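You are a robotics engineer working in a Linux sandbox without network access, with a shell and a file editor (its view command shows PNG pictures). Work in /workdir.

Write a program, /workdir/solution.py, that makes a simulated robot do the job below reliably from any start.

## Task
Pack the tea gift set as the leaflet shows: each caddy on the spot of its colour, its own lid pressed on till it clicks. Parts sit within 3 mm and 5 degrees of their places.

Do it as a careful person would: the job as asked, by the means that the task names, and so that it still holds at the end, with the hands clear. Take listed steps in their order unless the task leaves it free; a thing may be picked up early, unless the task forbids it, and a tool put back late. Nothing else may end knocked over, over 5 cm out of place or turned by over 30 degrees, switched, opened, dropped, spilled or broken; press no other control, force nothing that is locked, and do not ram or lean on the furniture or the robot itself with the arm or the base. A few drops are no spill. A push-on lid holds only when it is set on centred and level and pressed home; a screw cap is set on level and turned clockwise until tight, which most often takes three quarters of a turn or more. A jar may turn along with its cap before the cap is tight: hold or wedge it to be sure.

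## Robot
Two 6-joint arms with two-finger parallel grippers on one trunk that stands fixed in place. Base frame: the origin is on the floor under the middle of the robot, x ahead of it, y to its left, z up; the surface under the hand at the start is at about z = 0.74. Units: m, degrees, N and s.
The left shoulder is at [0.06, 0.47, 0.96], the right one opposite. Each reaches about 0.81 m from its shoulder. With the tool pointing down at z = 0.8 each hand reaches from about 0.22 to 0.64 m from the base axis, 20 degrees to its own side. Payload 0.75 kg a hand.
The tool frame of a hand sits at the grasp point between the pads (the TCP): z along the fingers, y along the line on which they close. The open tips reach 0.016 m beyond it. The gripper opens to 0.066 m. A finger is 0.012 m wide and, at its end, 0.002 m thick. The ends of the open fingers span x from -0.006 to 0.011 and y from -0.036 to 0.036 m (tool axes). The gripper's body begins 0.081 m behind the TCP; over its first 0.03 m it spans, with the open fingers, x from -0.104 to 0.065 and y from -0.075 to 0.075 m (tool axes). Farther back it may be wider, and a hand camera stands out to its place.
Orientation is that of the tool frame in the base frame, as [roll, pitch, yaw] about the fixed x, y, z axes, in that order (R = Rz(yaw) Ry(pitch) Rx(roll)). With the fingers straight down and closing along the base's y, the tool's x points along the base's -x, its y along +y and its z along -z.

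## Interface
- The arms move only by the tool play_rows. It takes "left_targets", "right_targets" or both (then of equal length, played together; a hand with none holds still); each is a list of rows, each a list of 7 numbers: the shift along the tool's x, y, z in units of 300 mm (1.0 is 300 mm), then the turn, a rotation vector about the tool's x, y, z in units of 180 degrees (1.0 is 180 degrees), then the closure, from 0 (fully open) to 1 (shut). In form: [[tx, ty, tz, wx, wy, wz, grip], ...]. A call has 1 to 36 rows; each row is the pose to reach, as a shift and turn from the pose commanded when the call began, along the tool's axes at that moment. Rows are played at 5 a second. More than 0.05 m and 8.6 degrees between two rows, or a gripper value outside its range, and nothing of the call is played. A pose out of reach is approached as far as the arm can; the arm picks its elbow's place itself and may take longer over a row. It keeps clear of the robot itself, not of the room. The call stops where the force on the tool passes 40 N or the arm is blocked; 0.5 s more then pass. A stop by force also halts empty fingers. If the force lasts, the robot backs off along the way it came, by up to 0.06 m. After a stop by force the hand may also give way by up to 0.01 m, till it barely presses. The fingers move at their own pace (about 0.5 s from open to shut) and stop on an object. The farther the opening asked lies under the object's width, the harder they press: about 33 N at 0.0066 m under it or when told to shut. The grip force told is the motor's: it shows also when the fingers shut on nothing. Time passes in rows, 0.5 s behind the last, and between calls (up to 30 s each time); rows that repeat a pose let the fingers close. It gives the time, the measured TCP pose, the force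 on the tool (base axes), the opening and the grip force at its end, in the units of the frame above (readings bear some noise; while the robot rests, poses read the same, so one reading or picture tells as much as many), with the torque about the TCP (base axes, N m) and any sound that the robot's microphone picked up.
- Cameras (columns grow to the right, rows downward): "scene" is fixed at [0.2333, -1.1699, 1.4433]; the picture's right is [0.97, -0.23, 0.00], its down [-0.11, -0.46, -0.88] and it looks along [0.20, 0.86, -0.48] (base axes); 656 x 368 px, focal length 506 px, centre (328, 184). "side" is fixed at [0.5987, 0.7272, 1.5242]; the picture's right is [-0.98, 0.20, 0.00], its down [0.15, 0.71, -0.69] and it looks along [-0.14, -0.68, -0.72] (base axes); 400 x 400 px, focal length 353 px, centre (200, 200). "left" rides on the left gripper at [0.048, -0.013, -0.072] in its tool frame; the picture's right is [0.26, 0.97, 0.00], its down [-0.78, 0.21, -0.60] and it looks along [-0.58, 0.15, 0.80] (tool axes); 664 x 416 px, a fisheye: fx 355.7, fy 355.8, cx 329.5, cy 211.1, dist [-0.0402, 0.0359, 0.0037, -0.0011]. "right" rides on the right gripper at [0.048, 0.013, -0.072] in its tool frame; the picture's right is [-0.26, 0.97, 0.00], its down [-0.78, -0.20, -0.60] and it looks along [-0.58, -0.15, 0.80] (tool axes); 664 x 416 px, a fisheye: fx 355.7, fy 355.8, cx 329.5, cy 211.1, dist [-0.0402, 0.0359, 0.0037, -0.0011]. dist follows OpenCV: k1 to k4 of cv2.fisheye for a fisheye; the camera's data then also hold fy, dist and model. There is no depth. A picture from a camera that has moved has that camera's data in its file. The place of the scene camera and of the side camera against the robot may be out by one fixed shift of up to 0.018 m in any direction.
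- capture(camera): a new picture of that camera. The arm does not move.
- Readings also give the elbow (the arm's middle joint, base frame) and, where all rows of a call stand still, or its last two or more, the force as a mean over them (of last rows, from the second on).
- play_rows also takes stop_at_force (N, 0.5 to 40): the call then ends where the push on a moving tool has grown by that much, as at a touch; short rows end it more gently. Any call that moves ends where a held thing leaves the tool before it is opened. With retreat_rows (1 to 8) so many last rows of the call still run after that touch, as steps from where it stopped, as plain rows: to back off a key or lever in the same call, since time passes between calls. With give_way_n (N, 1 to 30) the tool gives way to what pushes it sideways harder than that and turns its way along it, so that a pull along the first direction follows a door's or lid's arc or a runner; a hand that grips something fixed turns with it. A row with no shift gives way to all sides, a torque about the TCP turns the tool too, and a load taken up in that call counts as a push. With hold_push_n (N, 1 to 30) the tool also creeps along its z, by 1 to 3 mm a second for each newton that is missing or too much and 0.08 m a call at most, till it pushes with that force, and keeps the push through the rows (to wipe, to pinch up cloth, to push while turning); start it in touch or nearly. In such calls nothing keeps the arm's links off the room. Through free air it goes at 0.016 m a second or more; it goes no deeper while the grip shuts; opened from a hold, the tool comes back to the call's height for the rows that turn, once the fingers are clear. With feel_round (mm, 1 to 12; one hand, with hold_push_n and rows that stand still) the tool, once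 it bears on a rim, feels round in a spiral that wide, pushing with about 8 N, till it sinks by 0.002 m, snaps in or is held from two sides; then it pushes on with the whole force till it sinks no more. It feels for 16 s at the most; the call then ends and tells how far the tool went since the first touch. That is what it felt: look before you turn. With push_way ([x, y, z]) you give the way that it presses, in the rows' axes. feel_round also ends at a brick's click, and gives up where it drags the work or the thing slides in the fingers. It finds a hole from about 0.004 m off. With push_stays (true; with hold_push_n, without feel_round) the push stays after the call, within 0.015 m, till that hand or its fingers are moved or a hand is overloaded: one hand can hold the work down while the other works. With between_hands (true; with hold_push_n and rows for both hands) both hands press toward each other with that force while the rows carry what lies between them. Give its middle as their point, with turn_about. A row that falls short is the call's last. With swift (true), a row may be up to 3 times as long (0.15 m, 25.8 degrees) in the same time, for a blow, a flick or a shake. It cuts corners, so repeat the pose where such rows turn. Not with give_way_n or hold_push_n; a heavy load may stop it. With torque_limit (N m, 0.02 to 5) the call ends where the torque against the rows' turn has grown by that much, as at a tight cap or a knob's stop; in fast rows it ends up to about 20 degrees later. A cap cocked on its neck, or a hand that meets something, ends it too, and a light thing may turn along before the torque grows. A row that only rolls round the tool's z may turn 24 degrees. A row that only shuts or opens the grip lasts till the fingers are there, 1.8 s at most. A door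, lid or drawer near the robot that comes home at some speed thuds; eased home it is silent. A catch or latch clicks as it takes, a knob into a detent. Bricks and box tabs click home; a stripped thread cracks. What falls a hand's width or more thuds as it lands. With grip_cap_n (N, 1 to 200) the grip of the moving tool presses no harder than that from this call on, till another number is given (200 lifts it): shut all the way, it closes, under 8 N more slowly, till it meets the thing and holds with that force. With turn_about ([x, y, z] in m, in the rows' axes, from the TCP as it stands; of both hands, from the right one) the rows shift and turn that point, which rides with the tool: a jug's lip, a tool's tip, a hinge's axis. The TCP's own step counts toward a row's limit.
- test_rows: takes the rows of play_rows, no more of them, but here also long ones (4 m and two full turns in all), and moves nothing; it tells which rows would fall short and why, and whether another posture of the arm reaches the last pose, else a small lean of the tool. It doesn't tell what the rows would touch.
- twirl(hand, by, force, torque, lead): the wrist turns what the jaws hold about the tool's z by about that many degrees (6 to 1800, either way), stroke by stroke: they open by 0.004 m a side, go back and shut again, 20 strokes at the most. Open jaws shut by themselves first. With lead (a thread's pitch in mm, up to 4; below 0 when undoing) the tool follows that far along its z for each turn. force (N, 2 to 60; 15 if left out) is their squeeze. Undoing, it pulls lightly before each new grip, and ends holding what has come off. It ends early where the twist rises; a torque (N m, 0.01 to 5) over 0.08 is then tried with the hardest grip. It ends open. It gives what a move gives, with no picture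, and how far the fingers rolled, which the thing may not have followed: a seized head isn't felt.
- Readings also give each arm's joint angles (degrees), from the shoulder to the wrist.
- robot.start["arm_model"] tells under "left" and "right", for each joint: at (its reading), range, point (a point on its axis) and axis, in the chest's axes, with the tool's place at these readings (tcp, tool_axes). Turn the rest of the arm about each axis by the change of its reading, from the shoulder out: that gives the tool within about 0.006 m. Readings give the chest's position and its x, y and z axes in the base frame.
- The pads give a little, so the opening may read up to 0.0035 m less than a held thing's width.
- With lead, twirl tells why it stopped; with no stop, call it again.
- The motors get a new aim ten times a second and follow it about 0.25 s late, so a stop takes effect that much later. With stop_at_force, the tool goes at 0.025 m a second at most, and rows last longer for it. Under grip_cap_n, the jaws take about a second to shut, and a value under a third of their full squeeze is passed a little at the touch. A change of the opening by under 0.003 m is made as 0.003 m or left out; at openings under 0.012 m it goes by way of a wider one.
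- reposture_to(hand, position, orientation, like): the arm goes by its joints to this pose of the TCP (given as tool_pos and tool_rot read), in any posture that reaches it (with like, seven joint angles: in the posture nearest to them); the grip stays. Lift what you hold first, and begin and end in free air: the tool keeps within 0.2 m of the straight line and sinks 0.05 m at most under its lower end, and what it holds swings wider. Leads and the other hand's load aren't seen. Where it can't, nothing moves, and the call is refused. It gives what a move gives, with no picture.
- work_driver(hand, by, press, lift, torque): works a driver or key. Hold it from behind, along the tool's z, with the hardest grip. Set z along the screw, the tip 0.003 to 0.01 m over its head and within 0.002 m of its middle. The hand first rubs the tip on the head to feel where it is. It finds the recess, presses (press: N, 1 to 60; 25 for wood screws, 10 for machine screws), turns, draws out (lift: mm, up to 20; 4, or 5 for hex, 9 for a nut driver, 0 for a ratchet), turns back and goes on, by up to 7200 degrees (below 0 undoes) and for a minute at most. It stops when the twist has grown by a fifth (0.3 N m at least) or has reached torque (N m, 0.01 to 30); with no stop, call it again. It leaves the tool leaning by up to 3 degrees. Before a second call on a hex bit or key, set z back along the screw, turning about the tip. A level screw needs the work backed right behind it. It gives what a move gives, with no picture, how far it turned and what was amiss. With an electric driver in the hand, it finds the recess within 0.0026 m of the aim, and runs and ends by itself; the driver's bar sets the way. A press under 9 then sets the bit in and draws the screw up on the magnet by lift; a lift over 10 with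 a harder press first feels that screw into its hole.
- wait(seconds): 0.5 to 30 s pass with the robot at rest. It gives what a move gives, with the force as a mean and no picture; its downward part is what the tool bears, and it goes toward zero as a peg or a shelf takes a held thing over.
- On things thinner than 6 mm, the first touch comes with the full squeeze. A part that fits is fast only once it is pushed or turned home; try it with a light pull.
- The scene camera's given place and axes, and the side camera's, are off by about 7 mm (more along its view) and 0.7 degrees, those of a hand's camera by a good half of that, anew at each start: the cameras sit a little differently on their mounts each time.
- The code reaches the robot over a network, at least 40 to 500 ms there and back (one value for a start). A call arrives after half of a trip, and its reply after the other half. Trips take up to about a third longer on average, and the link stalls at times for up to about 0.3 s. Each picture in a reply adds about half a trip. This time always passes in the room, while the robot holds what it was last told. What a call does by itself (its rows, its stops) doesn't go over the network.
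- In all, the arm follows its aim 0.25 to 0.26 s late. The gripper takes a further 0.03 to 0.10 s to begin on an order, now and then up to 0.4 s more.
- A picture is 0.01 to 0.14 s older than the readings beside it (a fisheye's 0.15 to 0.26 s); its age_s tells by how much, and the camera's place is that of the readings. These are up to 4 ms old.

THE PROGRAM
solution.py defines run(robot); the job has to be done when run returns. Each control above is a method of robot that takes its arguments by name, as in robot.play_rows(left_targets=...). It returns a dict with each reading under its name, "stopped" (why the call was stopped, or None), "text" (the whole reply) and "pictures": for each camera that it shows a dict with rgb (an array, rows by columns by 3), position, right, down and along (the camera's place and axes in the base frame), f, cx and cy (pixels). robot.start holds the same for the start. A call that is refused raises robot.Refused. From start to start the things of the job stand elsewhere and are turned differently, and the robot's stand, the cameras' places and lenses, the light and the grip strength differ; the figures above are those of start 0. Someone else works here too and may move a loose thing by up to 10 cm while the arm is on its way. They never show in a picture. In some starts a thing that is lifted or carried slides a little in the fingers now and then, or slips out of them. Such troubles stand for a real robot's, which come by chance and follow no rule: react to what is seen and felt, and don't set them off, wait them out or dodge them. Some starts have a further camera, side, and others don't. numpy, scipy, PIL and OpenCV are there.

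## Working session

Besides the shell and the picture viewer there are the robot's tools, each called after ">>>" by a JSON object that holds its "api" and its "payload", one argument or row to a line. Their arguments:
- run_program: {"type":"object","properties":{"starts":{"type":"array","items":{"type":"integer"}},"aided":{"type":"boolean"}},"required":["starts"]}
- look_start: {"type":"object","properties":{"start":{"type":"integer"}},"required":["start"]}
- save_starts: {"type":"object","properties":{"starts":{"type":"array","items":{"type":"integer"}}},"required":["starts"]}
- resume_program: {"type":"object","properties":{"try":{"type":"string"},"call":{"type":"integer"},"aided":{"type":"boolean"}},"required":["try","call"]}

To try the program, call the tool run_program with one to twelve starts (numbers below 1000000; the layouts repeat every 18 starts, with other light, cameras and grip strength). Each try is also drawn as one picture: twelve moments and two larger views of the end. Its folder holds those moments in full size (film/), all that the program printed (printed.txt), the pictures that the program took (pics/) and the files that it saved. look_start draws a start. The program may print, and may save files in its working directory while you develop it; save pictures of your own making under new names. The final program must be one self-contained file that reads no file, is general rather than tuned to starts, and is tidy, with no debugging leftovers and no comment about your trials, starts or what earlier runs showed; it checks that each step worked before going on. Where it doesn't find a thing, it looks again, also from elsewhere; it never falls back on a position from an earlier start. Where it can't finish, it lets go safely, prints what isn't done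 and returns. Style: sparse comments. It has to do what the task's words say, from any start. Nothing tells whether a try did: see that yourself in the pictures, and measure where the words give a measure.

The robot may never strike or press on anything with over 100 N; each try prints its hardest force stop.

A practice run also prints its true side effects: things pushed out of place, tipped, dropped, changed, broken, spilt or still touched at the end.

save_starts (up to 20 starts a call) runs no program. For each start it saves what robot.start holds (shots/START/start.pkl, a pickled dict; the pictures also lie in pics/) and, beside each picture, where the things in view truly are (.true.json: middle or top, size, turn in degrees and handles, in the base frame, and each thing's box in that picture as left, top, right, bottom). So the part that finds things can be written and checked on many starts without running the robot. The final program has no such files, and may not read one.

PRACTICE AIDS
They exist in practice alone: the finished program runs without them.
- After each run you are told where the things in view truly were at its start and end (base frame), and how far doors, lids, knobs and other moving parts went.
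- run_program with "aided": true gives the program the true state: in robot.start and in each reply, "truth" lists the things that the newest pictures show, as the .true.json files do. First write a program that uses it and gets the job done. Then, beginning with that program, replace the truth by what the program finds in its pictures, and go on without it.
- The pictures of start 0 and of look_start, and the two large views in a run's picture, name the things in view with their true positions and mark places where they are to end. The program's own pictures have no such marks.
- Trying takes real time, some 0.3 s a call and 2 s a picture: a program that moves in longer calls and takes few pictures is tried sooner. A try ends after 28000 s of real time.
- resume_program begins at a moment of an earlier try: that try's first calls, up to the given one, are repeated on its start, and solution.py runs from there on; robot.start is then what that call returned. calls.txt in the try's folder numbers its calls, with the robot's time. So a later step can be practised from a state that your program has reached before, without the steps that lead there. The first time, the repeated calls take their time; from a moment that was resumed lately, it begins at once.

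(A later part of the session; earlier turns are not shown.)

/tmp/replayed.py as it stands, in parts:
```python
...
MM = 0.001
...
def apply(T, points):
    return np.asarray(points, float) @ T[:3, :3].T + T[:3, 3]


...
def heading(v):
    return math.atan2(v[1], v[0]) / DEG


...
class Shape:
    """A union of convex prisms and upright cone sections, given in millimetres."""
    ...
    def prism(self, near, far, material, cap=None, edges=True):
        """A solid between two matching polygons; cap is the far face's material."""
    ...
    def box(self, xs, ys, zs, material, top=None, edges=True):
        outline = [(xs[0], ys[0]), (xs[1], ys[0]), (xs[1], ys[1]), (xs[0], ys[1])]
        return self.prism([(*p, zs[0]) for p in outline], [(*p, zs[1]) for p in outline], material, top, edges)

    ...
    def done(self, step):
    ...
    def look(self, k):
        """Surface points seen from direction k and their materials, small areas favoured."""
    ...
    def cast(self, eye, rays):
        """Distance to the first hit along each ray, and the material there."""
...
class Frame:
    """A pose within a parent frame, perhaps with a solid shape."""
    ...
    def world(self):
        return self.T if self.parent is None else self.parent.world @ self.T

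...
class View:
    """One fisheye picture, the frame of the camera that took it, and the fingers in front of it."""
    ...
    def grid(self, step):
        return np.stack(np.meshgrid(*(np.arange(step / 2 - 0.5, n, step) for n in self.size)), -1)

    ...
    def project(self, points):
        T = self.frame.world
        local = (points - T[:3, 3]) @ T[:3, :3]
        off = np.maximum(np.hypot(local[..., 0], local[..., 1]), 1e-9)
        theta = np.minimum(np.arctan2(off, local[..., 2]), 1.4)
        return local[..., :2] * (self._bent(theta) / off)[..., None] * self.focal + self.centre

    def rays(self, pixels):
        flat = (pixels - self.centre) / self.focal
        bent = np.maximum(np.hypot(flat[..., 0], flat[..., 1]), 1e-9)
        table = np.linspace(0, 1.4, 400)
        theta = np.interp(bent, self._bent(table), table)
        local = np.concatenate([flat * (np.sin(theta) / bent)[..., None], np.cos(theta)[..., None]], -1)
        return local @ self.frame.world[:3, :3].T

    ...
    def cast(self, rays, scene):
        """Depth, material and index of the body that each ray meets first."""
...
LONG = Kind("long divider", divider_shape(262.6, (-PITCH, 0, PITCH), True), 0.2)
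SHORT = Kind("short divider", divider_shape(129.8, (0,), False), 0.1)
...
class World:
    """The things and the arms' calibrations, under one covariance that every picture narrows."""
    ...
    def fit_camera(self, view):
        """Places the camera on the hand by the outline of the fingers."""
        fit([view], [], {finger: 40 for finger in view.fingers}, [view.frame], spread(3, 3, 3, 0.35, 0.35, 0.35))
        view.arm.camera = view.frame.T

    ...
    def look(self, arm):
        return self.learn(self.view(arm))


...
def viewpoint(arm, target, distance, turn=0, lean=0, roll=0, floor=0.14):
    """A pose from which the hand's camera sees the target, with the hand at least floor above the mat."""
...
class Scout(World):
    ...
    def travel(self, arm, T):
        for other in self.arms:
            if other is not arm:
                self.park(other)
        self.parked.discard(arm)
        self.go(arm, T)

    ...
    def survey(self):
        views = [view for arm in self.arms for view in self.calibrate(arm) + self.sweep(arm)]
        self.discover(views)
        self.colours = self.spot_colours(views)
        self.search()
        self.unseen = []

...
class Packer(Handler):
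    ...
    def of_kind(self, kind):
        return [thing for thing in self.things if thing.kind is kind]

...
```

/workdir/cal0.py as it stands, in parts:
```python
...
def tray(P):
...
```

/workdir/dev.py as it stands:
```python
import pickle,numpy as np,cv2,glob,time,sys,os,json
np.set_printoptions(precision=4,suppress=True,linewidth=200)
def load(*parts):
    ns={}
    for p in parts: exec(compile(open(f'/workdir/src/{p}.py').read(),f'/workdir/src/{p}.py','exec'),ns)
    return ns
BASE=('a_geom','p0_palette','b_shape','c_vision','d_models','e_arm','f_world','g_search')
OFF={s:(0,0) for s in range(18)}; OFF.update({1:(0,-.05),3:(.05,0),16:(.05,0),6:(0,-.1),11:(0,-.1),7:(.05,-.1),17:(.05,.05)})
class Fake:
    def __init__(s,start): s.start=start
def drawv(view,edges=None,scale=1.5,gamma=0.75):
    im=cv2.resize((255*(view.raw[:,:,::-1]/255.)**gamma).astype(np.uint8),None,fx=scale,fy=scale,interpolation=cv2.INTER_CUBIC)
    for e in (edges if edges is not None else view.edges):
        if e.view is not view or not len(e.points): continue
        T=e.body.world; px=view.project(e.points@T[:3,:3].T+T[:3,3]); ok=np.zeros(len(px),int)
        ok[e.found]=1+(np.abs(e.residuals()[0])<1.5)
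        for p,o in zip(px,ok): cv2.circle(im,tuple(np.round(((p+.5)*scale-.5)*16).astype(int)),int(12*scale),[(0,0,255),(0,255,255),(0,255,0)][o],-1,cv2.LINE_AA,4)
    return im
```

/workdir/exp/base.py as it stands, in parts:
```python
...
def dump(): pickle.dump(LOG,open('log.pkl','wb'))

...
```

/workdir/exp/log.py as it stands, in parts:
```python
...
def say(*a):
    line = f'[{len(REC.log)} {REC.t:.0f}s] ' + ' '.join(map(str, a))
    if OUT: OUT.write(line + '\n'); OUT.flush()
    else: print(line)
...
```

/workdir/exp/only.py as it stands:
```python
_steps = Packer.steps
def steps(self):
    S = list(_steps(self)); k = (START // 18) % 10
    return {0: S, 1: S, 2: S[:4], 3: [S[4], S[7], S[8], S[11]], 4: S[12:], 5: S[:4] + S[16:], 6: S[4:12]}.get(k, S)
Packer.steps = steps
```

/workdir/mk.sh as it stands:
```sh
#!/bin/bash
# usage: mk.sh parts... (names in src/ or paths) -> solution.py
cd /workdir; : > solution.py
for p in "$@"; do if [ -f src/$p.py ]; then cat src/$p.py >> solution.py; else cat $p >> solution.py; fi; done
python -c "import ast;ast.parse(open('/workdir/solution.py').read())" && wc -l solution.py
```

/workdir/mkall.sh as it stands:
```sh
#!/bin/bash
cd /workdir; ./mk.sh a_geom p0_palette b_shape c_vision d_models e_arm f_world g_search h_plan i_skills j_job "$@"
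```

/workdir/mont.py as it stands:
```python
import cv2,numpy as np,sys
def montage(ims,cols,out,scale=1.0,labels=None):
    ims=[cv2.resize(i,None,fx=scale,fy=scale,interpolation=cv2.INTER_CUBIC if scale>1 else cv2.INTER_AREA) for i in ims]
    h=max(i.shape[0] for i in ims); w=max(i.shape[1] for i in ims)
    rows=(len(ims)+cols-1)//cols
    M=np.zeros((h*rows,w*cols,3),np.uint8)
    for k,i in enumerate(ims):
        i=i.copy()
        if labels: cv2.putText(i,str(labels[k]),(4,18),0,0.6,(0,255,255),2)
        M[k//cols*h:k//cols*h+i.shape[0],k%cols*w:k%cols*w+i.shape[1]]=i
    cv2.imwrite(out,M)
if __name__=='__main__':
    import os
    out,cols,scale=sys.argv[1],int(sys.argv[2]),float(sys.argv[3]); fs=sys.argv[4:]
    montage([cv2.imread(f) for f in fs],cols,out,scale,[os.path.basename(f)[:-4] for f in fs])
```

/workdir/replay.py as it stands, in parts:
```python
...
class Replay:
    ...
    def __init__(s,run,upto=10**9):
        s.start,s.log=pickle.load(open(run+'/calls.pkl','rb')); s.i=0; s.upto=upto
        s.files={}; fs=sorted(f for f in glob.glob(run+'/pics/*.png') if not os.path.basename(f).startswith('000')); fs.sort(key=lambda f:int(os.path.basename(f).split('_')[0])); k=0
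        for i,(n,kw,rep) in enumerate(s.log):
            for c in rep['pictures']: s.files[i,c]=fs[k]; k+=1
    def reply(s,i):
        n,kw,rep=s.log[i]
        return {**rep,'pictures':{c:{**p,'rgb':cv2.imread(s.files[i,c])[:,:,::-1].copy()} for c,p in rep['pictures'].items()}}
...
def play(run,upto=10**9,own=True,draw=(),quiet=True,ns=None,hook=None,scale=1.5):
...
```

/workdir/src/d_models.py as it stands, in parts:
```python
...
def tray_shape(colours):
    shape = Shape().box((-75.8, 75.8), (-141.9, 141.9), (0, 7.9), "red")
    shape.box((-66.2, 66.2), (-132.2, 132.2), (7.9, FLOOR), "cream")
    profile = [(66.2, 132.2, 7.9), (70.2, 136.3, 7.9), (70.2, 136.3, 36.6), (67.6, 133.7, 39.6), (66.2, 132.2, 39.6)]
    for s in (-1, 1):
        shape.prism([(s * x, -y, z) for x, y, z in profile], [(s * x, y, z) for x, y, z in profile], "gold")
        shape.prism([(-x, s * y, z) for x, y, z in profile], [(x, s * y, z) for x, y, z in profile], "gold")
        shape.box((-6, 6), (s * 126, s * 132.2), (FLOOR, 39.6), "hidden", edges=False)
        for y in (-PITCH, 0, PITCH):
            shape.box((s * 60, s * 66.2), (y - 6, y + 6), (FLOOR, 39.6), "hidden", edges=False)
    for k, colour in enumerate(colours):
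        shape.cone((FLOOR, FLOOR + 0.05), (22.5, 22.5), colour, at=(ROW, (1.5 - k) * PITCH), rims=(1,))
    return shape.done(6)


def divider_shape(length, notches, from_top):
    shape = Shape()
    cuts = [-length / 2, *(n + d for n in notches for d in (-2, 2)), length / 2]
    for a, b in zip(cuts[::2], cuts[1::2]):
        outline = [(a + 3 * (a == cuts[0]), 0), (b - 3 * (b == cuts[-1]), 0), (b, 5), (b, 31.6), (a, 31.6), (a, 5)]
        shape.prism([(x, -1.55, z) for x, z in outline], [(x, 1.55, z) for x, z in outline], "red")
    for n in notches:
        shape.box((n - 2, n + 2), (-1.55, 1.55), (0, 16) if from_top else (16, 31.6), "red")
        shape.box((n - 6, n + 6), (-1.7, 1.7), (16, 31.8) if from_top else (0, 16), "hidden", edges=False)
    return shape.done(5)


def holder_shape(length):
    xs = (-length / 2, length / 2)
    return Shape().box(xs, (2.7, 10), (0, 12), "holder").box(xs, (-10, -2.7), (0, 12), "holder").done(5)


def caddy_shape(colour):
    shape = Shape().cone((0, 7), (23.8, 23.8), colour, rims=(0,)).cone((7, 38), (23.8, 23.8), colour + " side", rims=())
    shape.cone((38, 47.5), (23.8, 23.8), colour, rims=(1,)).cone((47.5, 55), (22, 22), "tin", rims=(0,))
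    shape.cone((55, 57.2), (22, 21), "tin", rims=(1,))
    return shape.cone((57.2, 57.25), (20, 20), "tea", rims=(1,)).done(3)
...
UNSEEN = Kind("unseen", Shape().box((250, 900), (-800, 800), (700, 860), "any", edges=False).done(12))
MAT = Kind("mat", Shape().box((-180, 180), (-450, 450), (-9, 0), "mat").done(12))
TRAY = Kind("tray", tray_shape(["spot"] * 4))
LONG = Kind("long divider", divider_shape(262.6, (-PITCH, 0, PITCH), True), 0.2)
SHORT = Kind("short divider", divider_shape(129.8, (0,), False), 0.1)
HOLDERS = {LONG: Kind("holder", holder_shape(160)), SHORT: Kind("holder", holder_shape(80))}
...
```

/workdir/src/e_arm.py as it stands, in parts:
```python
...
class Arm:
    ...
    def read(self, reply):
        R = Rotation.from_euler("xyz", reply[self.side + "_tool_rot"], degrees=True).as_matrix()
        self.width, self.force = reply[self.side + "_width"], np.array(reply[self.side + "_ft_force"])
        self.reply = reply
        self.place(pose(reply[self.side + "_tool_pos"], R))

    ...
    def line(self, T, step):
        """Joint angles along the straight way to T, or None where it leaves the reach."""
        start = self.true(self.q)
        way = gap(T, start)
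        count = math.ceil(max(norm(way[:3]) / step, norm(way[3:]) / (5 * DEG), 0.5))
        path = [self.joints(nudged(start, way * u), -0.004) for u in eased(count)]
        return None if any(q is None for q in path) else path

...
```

View /workdir/v/r.png

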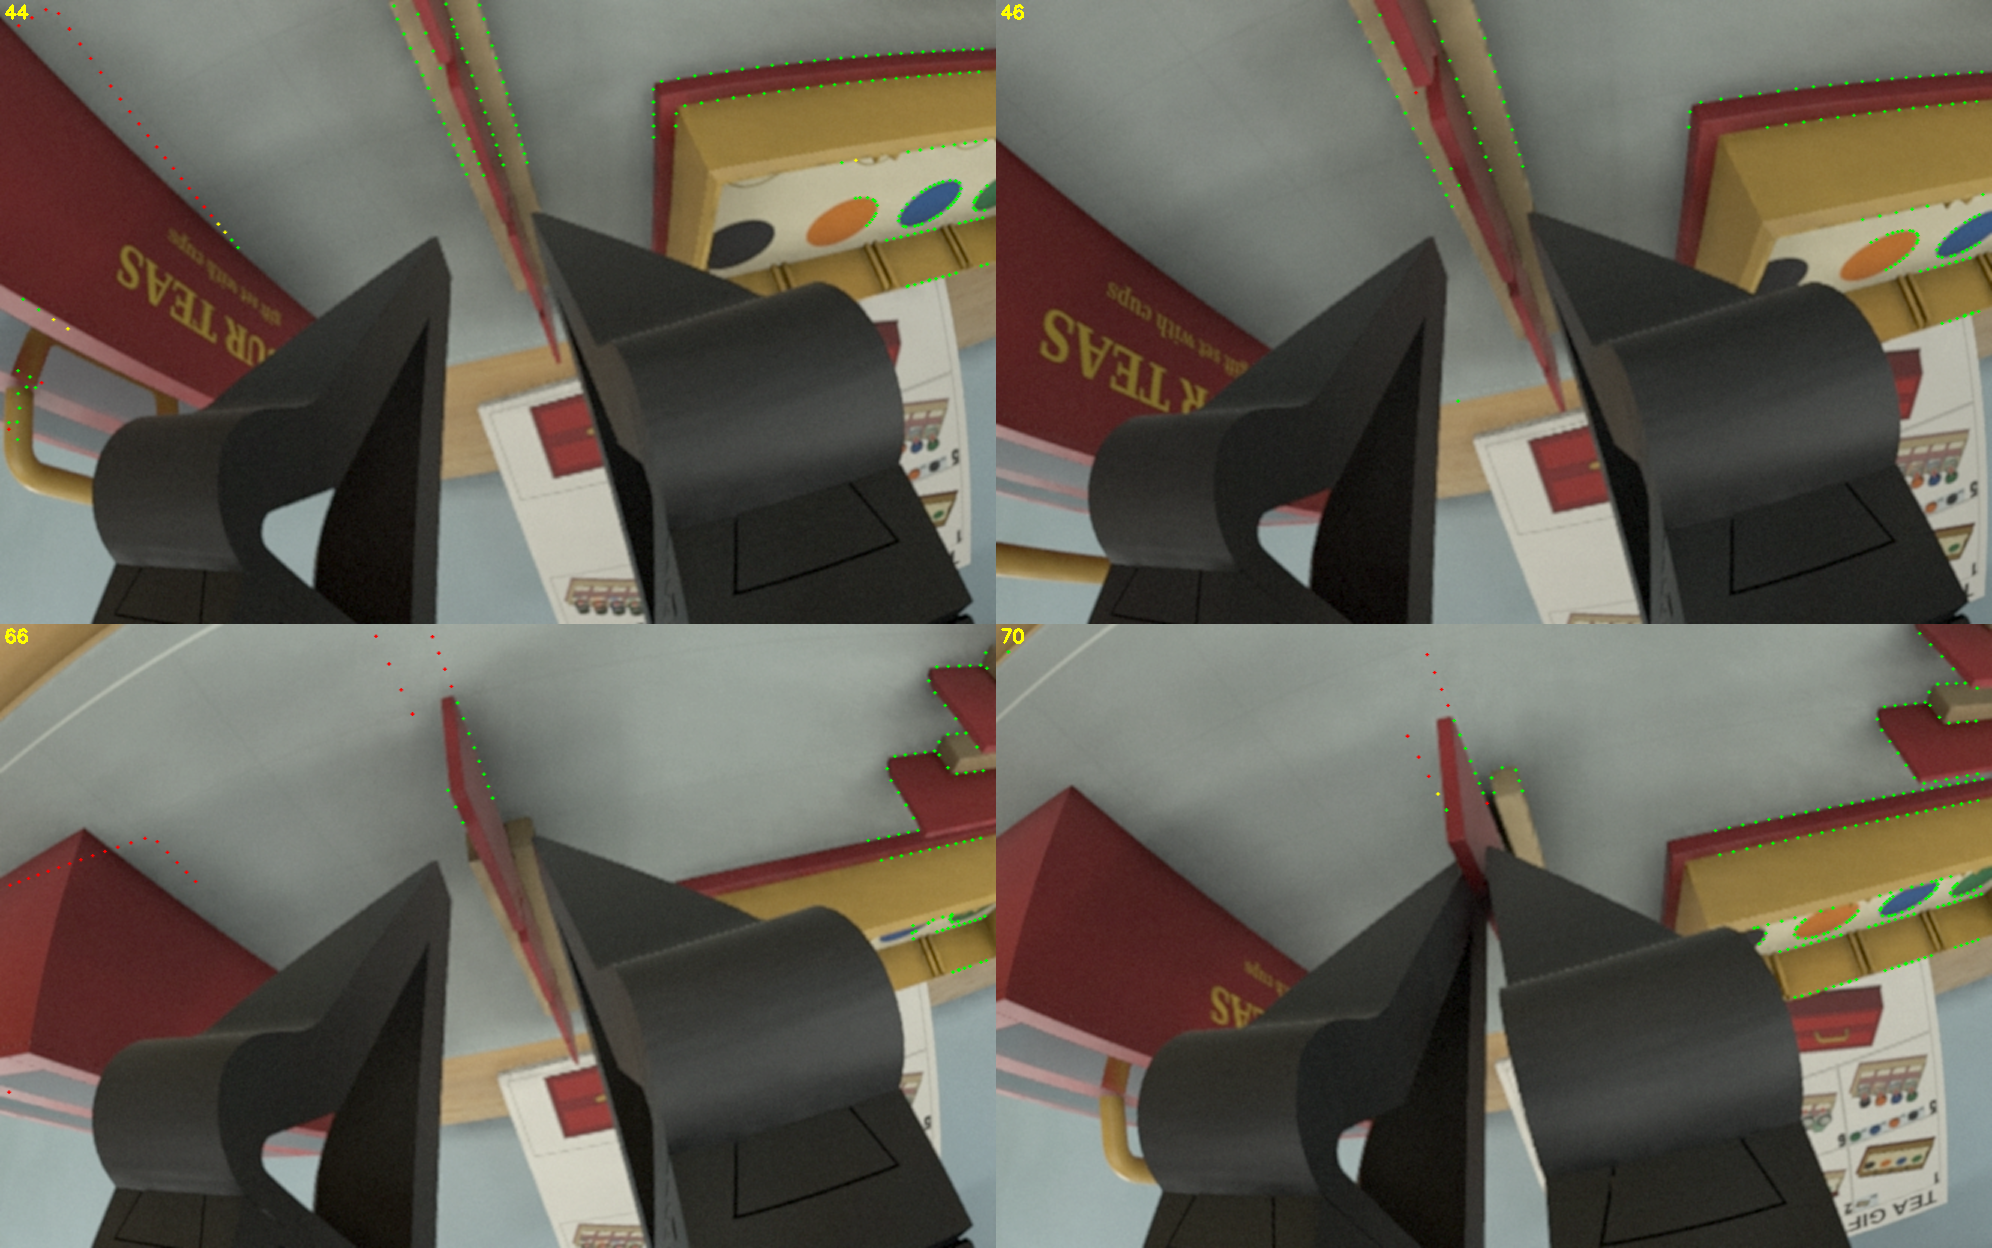

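```bash
cd /workdir && cat > t21.py <<'E'
from replay import *
from dev import load,BASE
R=Replay('runs/011_start36')
ims=[R.reply(i-1)['pictures']['right']['rgb'][:,:,::-1] for i in (48,50,58,60)]
ims=[(255*(i/255.)**.7).astype(np.uint8) for i in ims]
montage(ims,2,'v/r.png',1.5)
E
python t21.py
```

```text
(no output)
```

View /workdir/v/r.png

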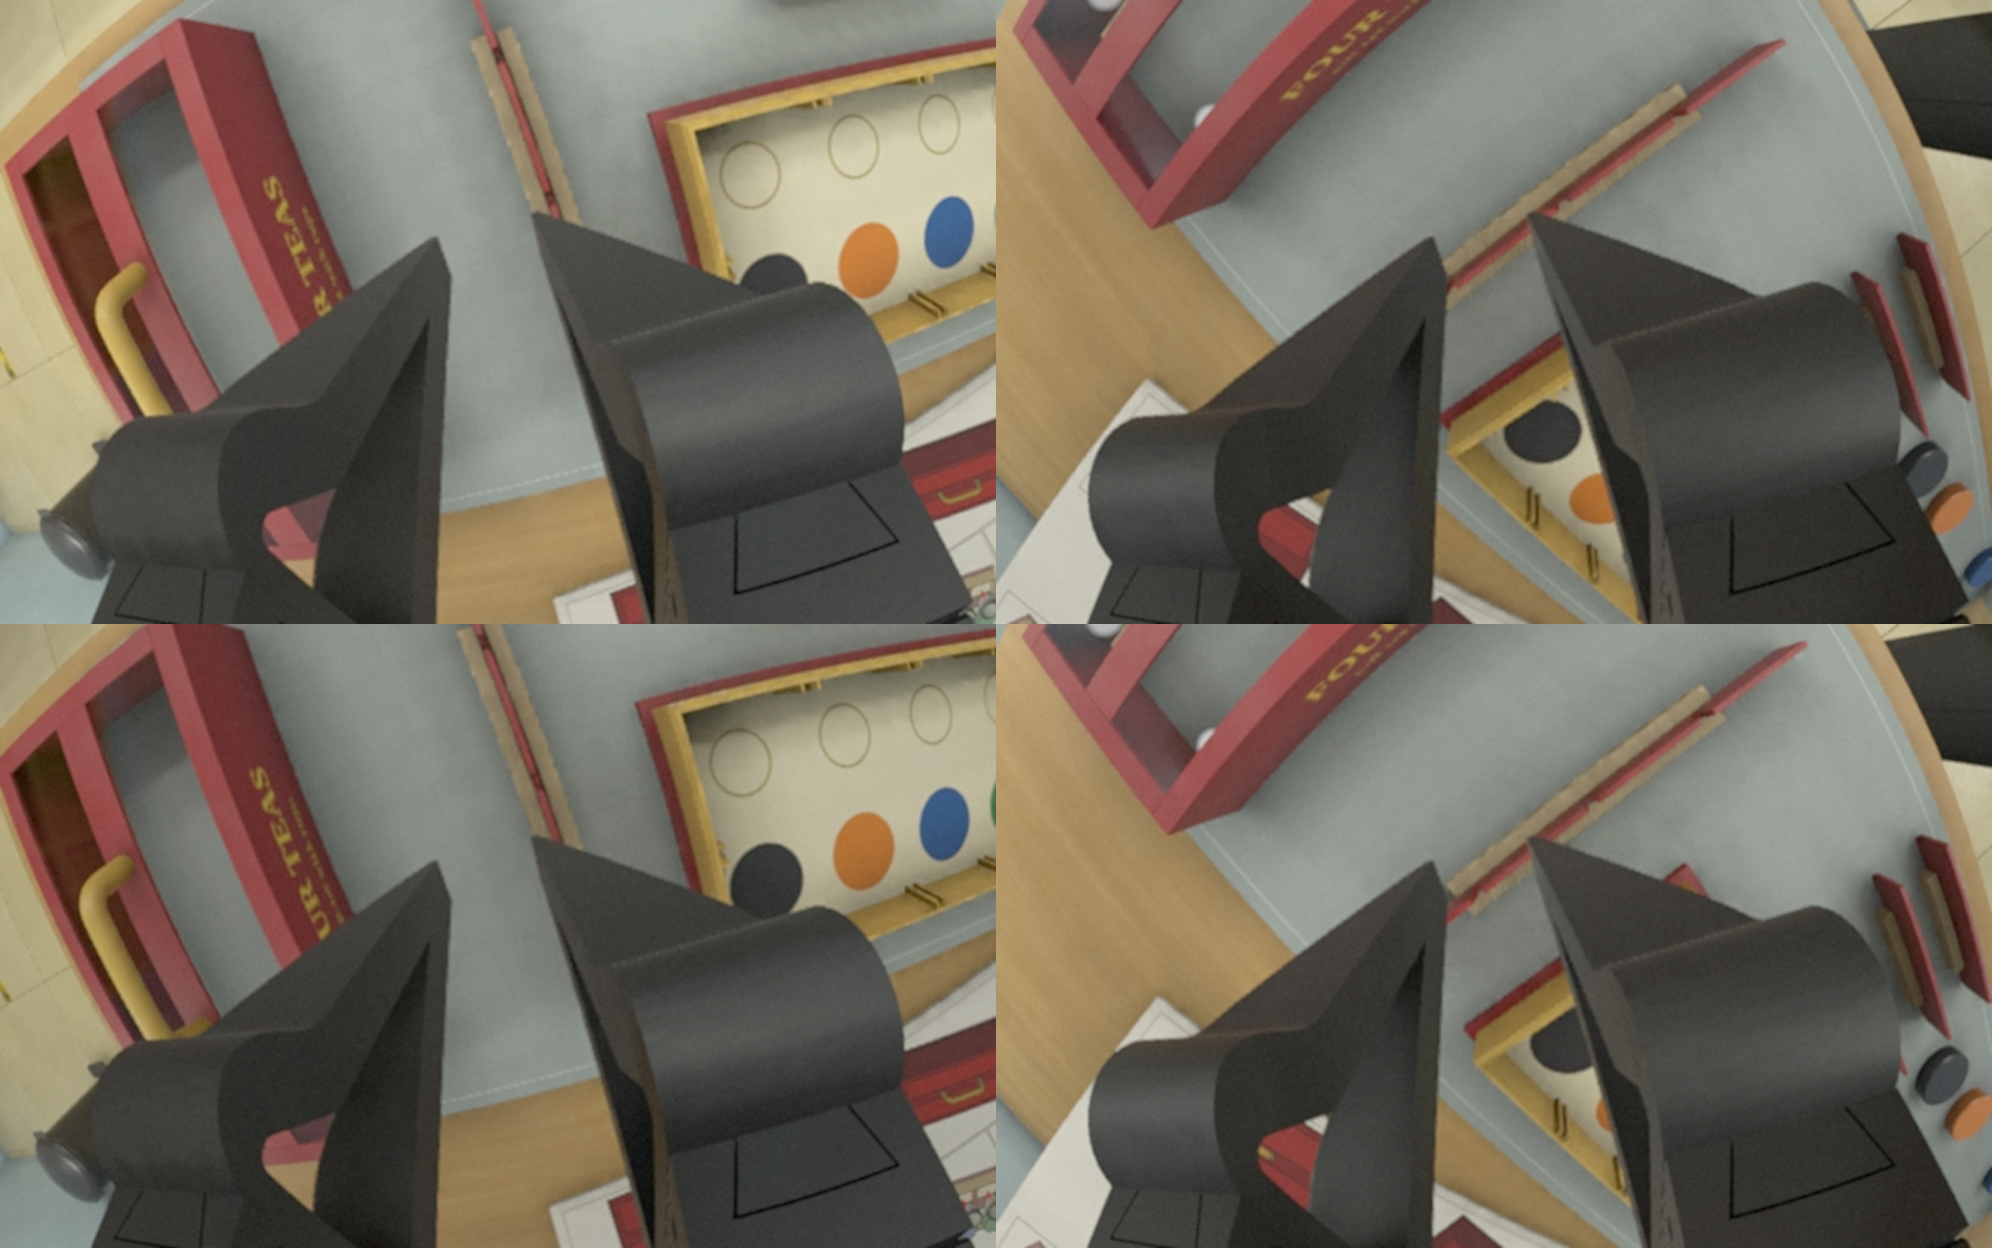

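```bash
cd /workdir && cat > exp/e8.py <<'E'

def job(robot):
    w = Packer(robot); w.survey()
    L, Rr = w.arms
    def see(arm, p, az, lean, d, floor=0.05, roll=0):
        p = np.array(p); T = viewpoint(arm, p, d, az - heading(p - arm.shoulder), lean, roll, floor)
        if T is None: say('no view', p); return
        try: w.travel(arm, T)
        except Trouble as e: say('no way', p); return
        w.look(arm); say('VIEW', p * 1e3, az, lean)
    lg = w.of_kind(LONG)[0].centre; sh = sorted((t.centre for t in w.of_kind(SHORT)), key=lambda c: c[0]); tr = w.tray.T[:3, 3]
    see(L, lg + [-0.09, 0, 0], -90, 25, 0.13, 0.06)
    see(L, lg + [-0.12, 0, 0], -70, 35, 0.11, 0.05)
    see(L, tr + [0, -0.13, 0.03], -80, 25, 0.11, 0.05)
    see(L, tr + [0.066, 0.066, 0.03], -20, 20, 0.11, 0.05)
    see(L, tr + [-0.066, 0.066, 0.03], -60, -20, 0.11, 0.05)
    see(Rr, sh[0], 5, 25, 0.12, 0.04)
    see(Rr, sh[0] + [0, -0.04, 0], 20, 30, 0.11, 0.035)
    see(Rr, lg + [-0.066, 0, 0], 75, 15, 0.15, 0.08)
_run = job
E
./mkall.sh exp/log.py exp/e8.py
```

```text
1771 solution.py
```

>>> {"api": "run_program", "payload": {
  "starts": [36],
  "aided": true
}}

```text
start 36: the program ran to its end; ended at 154 s after 58 calls; force stops 0; side effects: none; picture: runs/012_start36/film.png
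truly, at the start (base frame, m): long divider middle [0.485, -0.22, 0.765], turned 0.0 degrees; short divider middle [0.33, -0.02, 0.765], turned -90.0 degrees; short divider middle [0.37, -0.02, 0.765], turned -90.0 degrees; short divider middle [0.41, -0.02, 0.765], turned -90.0 degrees; green tea caddy middle [0.518, 0.427, 0.778], turned -141.0 degrees; tea cup middle [0.639, 0.237, 0.773], turned 40.0 degrees; blue tea caddy middle [0.525, 0.28, 0.778], turned -90.0 degrees; tea cup middle [0.525, 0.195, 0.773], turned -90.0 degrees; orange tea caddy middle [0.619, 0.444, 0.775], turned 30.0 degrees; tea cup middle [0.431, 0.208, 0.773], turned 61.0 degrees; black tea caddy middle [0.423, 0.378, 0.778], turned -74.0 degrees; tea cup middle [0.31, 0.414, 0.773], turned 24.0 degrees; case cover middle [0.487, -0.41, 0.803], turned -1.0 degrees; green caddy lid middle [0.597, 0.329, 0.756], turned 73.0 degrees; blue caddy lid middle [0.325, 0.342, 0.756], turned -86.0 degrees; orange caddy lid middle [0.355, 0.186, 0.756], turned -81.0 degrees
truly, at the end (base frame, m): long divider middle [0.485, -0.22, 0.765], turned 0.0 degrees; short divider middle [0.33, -0.02, 0.765], turned -90.0 degrees; short divider middle [0.37, -0.02, 0.765], turned -90.0 degrees; short divider middle [0.41, -0.02, 0.765], turned -90.0 degrees; green tea caddy middle [0.518, 0.427, 0.778], turned -141.0 degrees; tea cup middle [0.639, 0.237, 0.773], turned 40.0 degrees; blue tea caddy middle [0.525, 0.28, 0.778], turned -90.0 degrees; tea cup middle [0.525, 0.195, 0.773], turned -90.0 degrees; orange tea caddy middle [0.619, 0.444, 0.775], turned 30.0 degrees; tea cup middle [0.431, 0.208, 0.773], turned 61.0 degrees; black tea caddy middle [0.423, 0.378, 0.778], turned -74.0 degrees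; tea cup middle [0.31, 0.414, 0.773], turned 24.0 degrees; case cover middle [0.487, -0.41, 0.803], turned -1.0 degrees; green caddy lid middle [0.597, 0.329, 0.756], turned 73.0 degrees; blue caddy lid middle [0.325, 0.342, 0.756], turned -86.0 degrees; orange caddy lid middle [0.355, 0.186, 0.756], turned -81.0 degrees
```

```bash
cd /workdir && cut -c1-200 runs/012_start36/dev.txt; cat > t21.py <<'E'
from replay import *
keep={}
def hook(i,w,v):
    if i>42: keep[i]=dict(cam=v.frame.world.copy(),raw=v.raw,focal=v.focal,centre=v.centre,dist=v.dist,things=[(t.kind.name,t.world.copy()) for t in w.things],hand=v.frame.parent.T.copy())
ns,w,v,shots=play('runs/012_start36',draw=range(43,60),hook=hook,scale=1)
pickle.dump(keep,open('close.pkl','wb'))
montage(list(shots.values()),3,'v/r.png',1.0,list(shots))
E
export OMP_NUM_THREADS=1; python t21.py
```

```text
[42 84s] FOUND [('cover', 494, -408, 0), ('long divider', 490, -217, 0), ('short divider', 414, -18, 0), ('short divider', 374, -18, 0), ('short divider', 336, -23, 0), ('green caddy', 519, 431, 0), (
[45 118s] VIEW [ 400.4 -217.4  764.7] -90 25
[47 122s] VIEW [ 370.4 -217.4  764.7] -70 35
[47 122s] no view [ 0.5 -0.1  0.8]
[49 128s] VIEW [610.2  49.2 779. ] -20 20
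[51 132s] VIEW [478.2  49.2 779. ] -60 -20
[54 144s] VIEW [336.5 -23.2 764.7] 5 25
[56 148s] VIEW [336.5 -63.2 764.7] 20 30
[58 154s] VIEW [ 424.4 -217.4  764.7] 75 15
```

View /workdir/v/r.png

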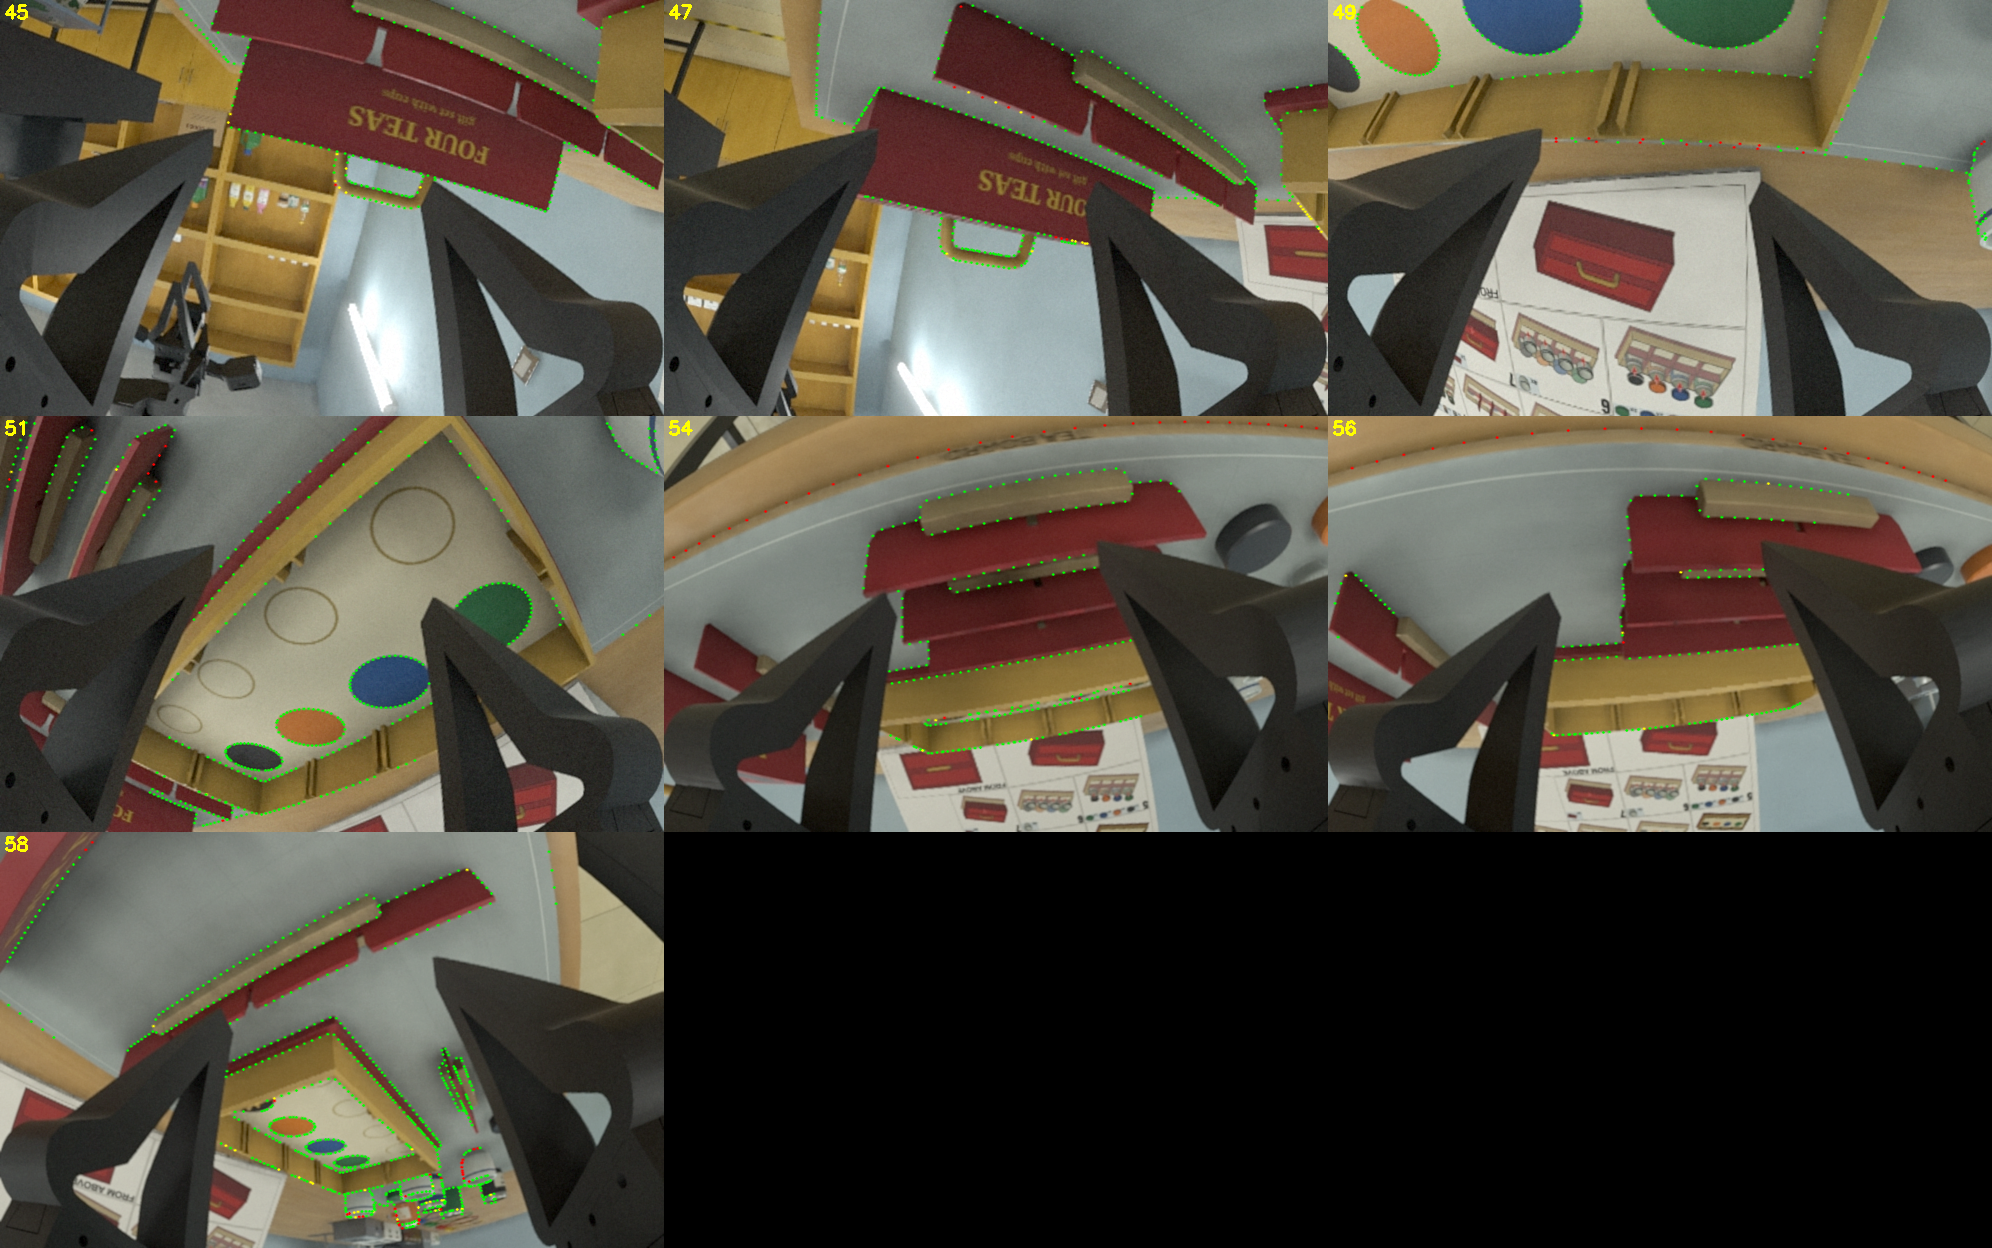

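```bash
cd /workdir && cat > t22.py <<'E'
from dev import *
from mont import montage
globals().update(load(*BASE))
K=pickle.load(open('close.pkl','rb'))
def view(i):
    k=K[i]; return View(dict(f=k['focal'][0],fy=k['focal'][1],cx=k['centre'][0]+.5,cy=k['centre'][1]+.5,dist=k['dist'],rgb=k['raw']),Frame(k['cam']),[],np.ones(3))
def rect(i,T,o,u,v,ur,vr,s=14):
    V=view(i); U,W=np.meshgrid(np.arange(ur[0],ur[1],1/s),np.arange(vr[1],vr[0],-1/s))
    P=apply(T,(np.array(o)+U[...,None]*np.array(u)+W[...,None]*np.array(v))*MM); px=V.project(P).astype(np.float32)
    im=cv2.remap(V.raw[:,:,::-1],px,None,cv2.INTER_CUBIC); im=(255*np.clip(im/np.percentile(im,99.5),0,1)**.7).astype(np.uint8)
    for a in range(int(ur[0]),int(ur[1])):
        if a%2==0:
            x=int((a-ur[0])*s); cv2.line(im,(x,0),(x,14 if a%10==0 else 6),(0,255,255),1)
            if a%10==0: cv2.putText(im,str(a),(x-8,28),0,.45,(0,255,255))
    for a in range(int(vr[0]),int(vr[1])):
        if a%2==0:
            y=int((vr[1]-a)*s); cv2.line(im,(0,y),(14 if a%10==0 else 6,y),(0,255,255),1)
            if a%10==0: cv2.putText(im,str(a),(16,y+4),0,.45,(0,255,255))
    return im
th=lambda i,n:[T for m,T in K[i]['things'] if m==n]
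L=th(45,'long divider')[0]; print(L); sg=np.sign(L[0,0])
S=min(th(54,'short divider'),key=lambda T:T[0,3]); Tr=th(49,'tray')[0]
ims=[rect(45,L,(0,1.55*sg,0),(sg,0,0),(0,0,1),(-86,-46),(-2,38)),rect(47,th(47,'long divider')[0],(0,1.55*sg,0),(sg,0,0),(0,0,1),(-142,-102),(-2,38)),
 rect(54,S,(0,1.55*np.sign(-S[0,1]),0),(1,0,0),(0,0,1),(-20,20),(-2,38)),
 rect(49,Tr,(66.2,0,0),(0,1,0),(0,0,1),(46,86),(4,44)),rect(49,Tr,(61.2,0,0),(0,1,0),(0,0,1),(46,86),(4,44)),rect(49,Tr,(0,0,8),(0,1,0),(1,0,0),(46,86),(46,86))]
montage(ims,3,'v/r.png',1)
E
python t22.py
```

```text
[[ 0.9999 -0.0146 -0.0008  0.4901]
 [ 0.0146  0.9999 -0.0002 -0.2175]
 [ 0.0008  0.0002  1.      0.7488]
 [ 0.      0.      0.      1.    ]]
```

View /workdir/v/r.png

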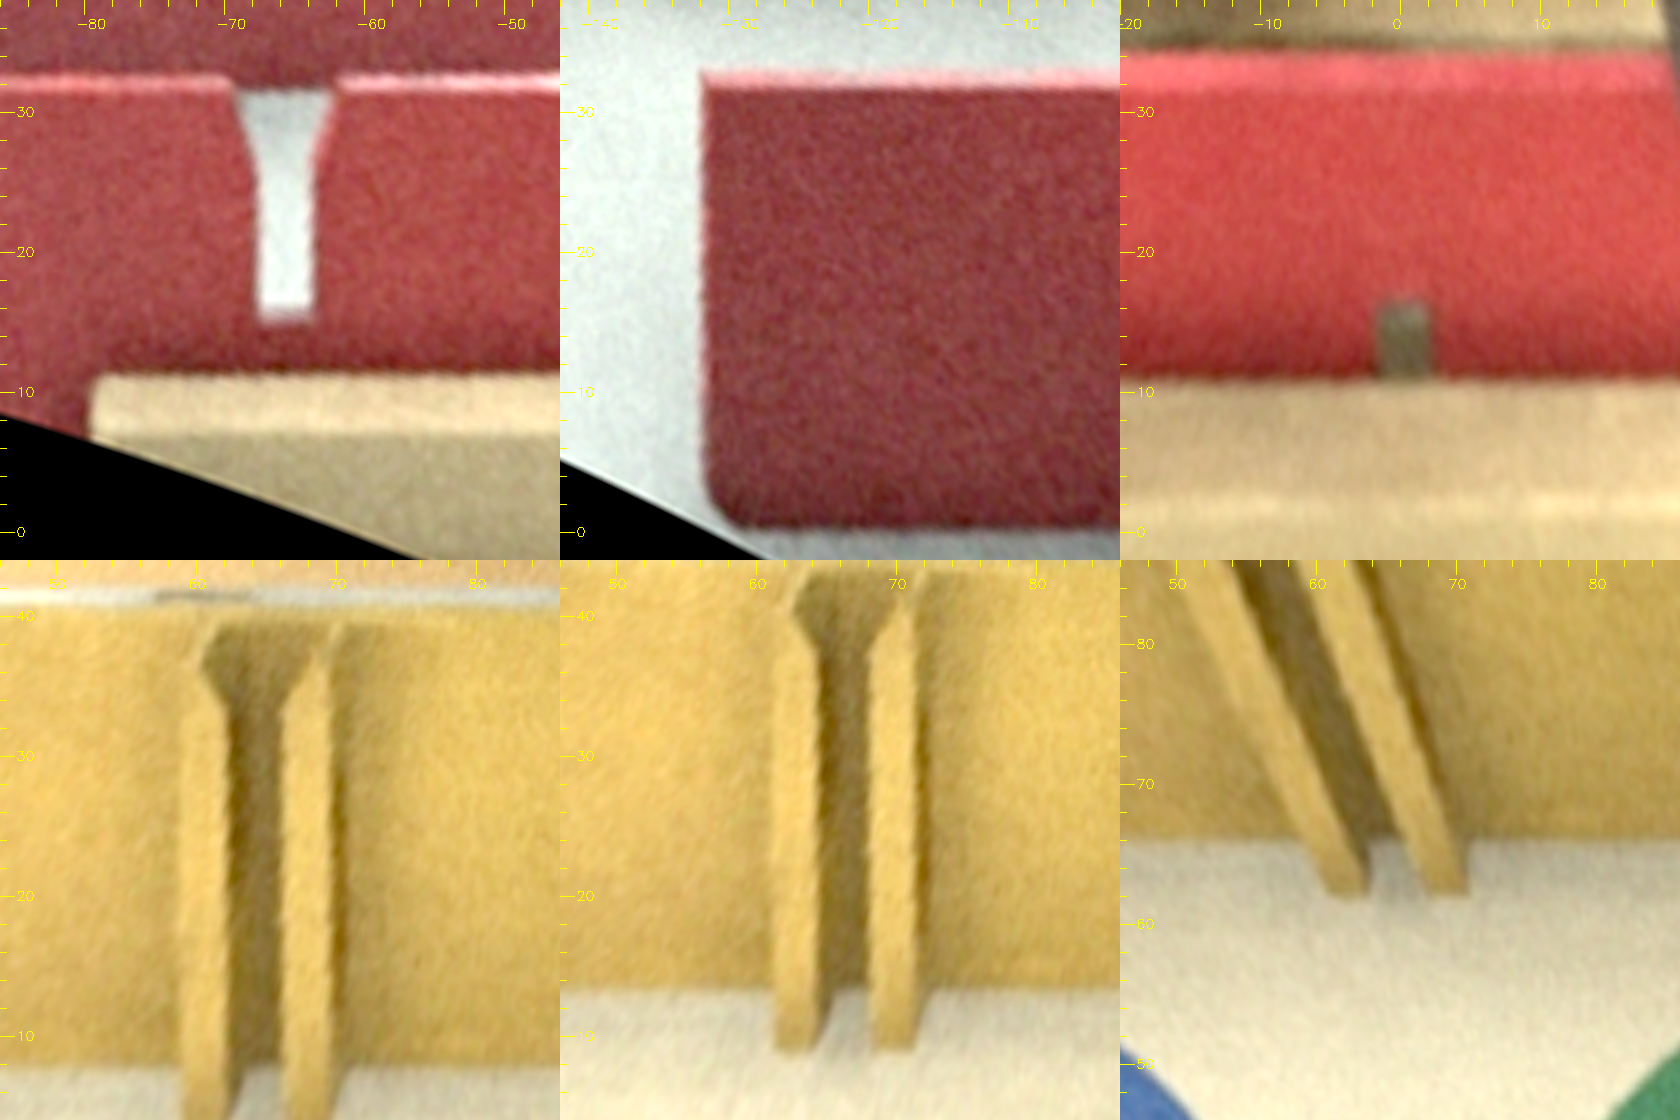

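```bash
cd /workdir && python - <<'E'
s=open('src/d_models.py').read()
a=s.index('def divider_shape'); b=s.index('def holder_shape')
s=s[:a]+'''def divider_shape(length, notches, from_top):
    def plate(outline):
        shape.prism([(x, -1.5, z) for x, z in outline], [(x, 1.5, z) for x, z in outline], "red")

    shape, cuts = Shape(), [-length / 2, *(n + d for n in notches for d in (-2, 2)), length / 2]
    for a, b in zip(cuts[::2], cuts[1::2]):
        sides = []
        for x, inward in ((a, 1), (b, -1)):
            if x in (cuts[0], cuts[-1]):
                side = [(2.2, 0), (0, 3), (0, 31.7)]
            else:
                side = [(0, 0), (0, 26), (1.8, 31.7)] if from_top else [(1.8, 0), (0, 5.7), (0, 31.7)]
            sides += [(x + inward * back, z) for back, z in side[::inward]]
        plate(sides)
    for n in notches:
        low, high = (0, 15) if from_top else (16.5, 31.7)
        plate([(n - 2, low), (n + 2, low), (n + 2, high), (n - 2, high)])
    return shape.done(2)


'''+s[b:]
s=s.replace('divider_shape(262.6,','divider_shape(263,').replace('divider_shape(129.8,','divider_shape(130.6,')
s=s.replace('''Shape().box((-180, 180), (-450, 450), (-9, 0), "mat")''','''Shape().box((-180, 180), (-450, 450), (-9, 0), "table", "mat")''')
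s=s.replace('''shape.box((-6, 6), (s * 126, s * 132.2)''','''shape.box((-5.5, 5.5), (s * 127.7, s * 132.2)''').replace("shape.box((s * 60, s * 66.2), (y - 6, y + 6)","shape.box((s * 61.7, s * 66.2), (y - 5.5, y + 5.5)")
open('src/d_models.py','w').write(s)
E
cat > t23.py <<'E'
from dev import *
from replay import Replay
from mont import montage
globals().update(load(*BASE))
R=Replay('runs/011_start36'); w=World(Fake(R.start)); arm=w.arms[1]
w.fit_camera(w.view(arm,R.start['pictures']['right']))
ims=[]
for i in (42,48,70):
    arm.read(R.reply(i-2)); v=w.view(arm,R.reply(i-1)['pictures']['right'])
    g=v.grid(1); d,m,o=v.cast(v.rays(g.reshape(-1,2)),[]); m=m.reshape(g.shape[:2]).astype(np.uint8)
    im=cv2.resize((255*(v.raw[:,:,::-1]/255.)**.55).astype(np.uint8),None,fx=1.5,fy=1.5)
    for k,c in ((1,(0,0,255)),(2,(0,255,0))):
        cs,_=cv2.findContours(cv2.resize((m==k).astype(np.uint8),None,fx=1.5,fy=1.5),cv2.RETR_LIST,cv2.CHAIN_APPROX_NONE); cv2.drawContours(im,cs,-1,c,1)
    ims.append(im)
montage(ims,2,'v/r.png',1)
E
python t23.py
```

```text
(no output)
```

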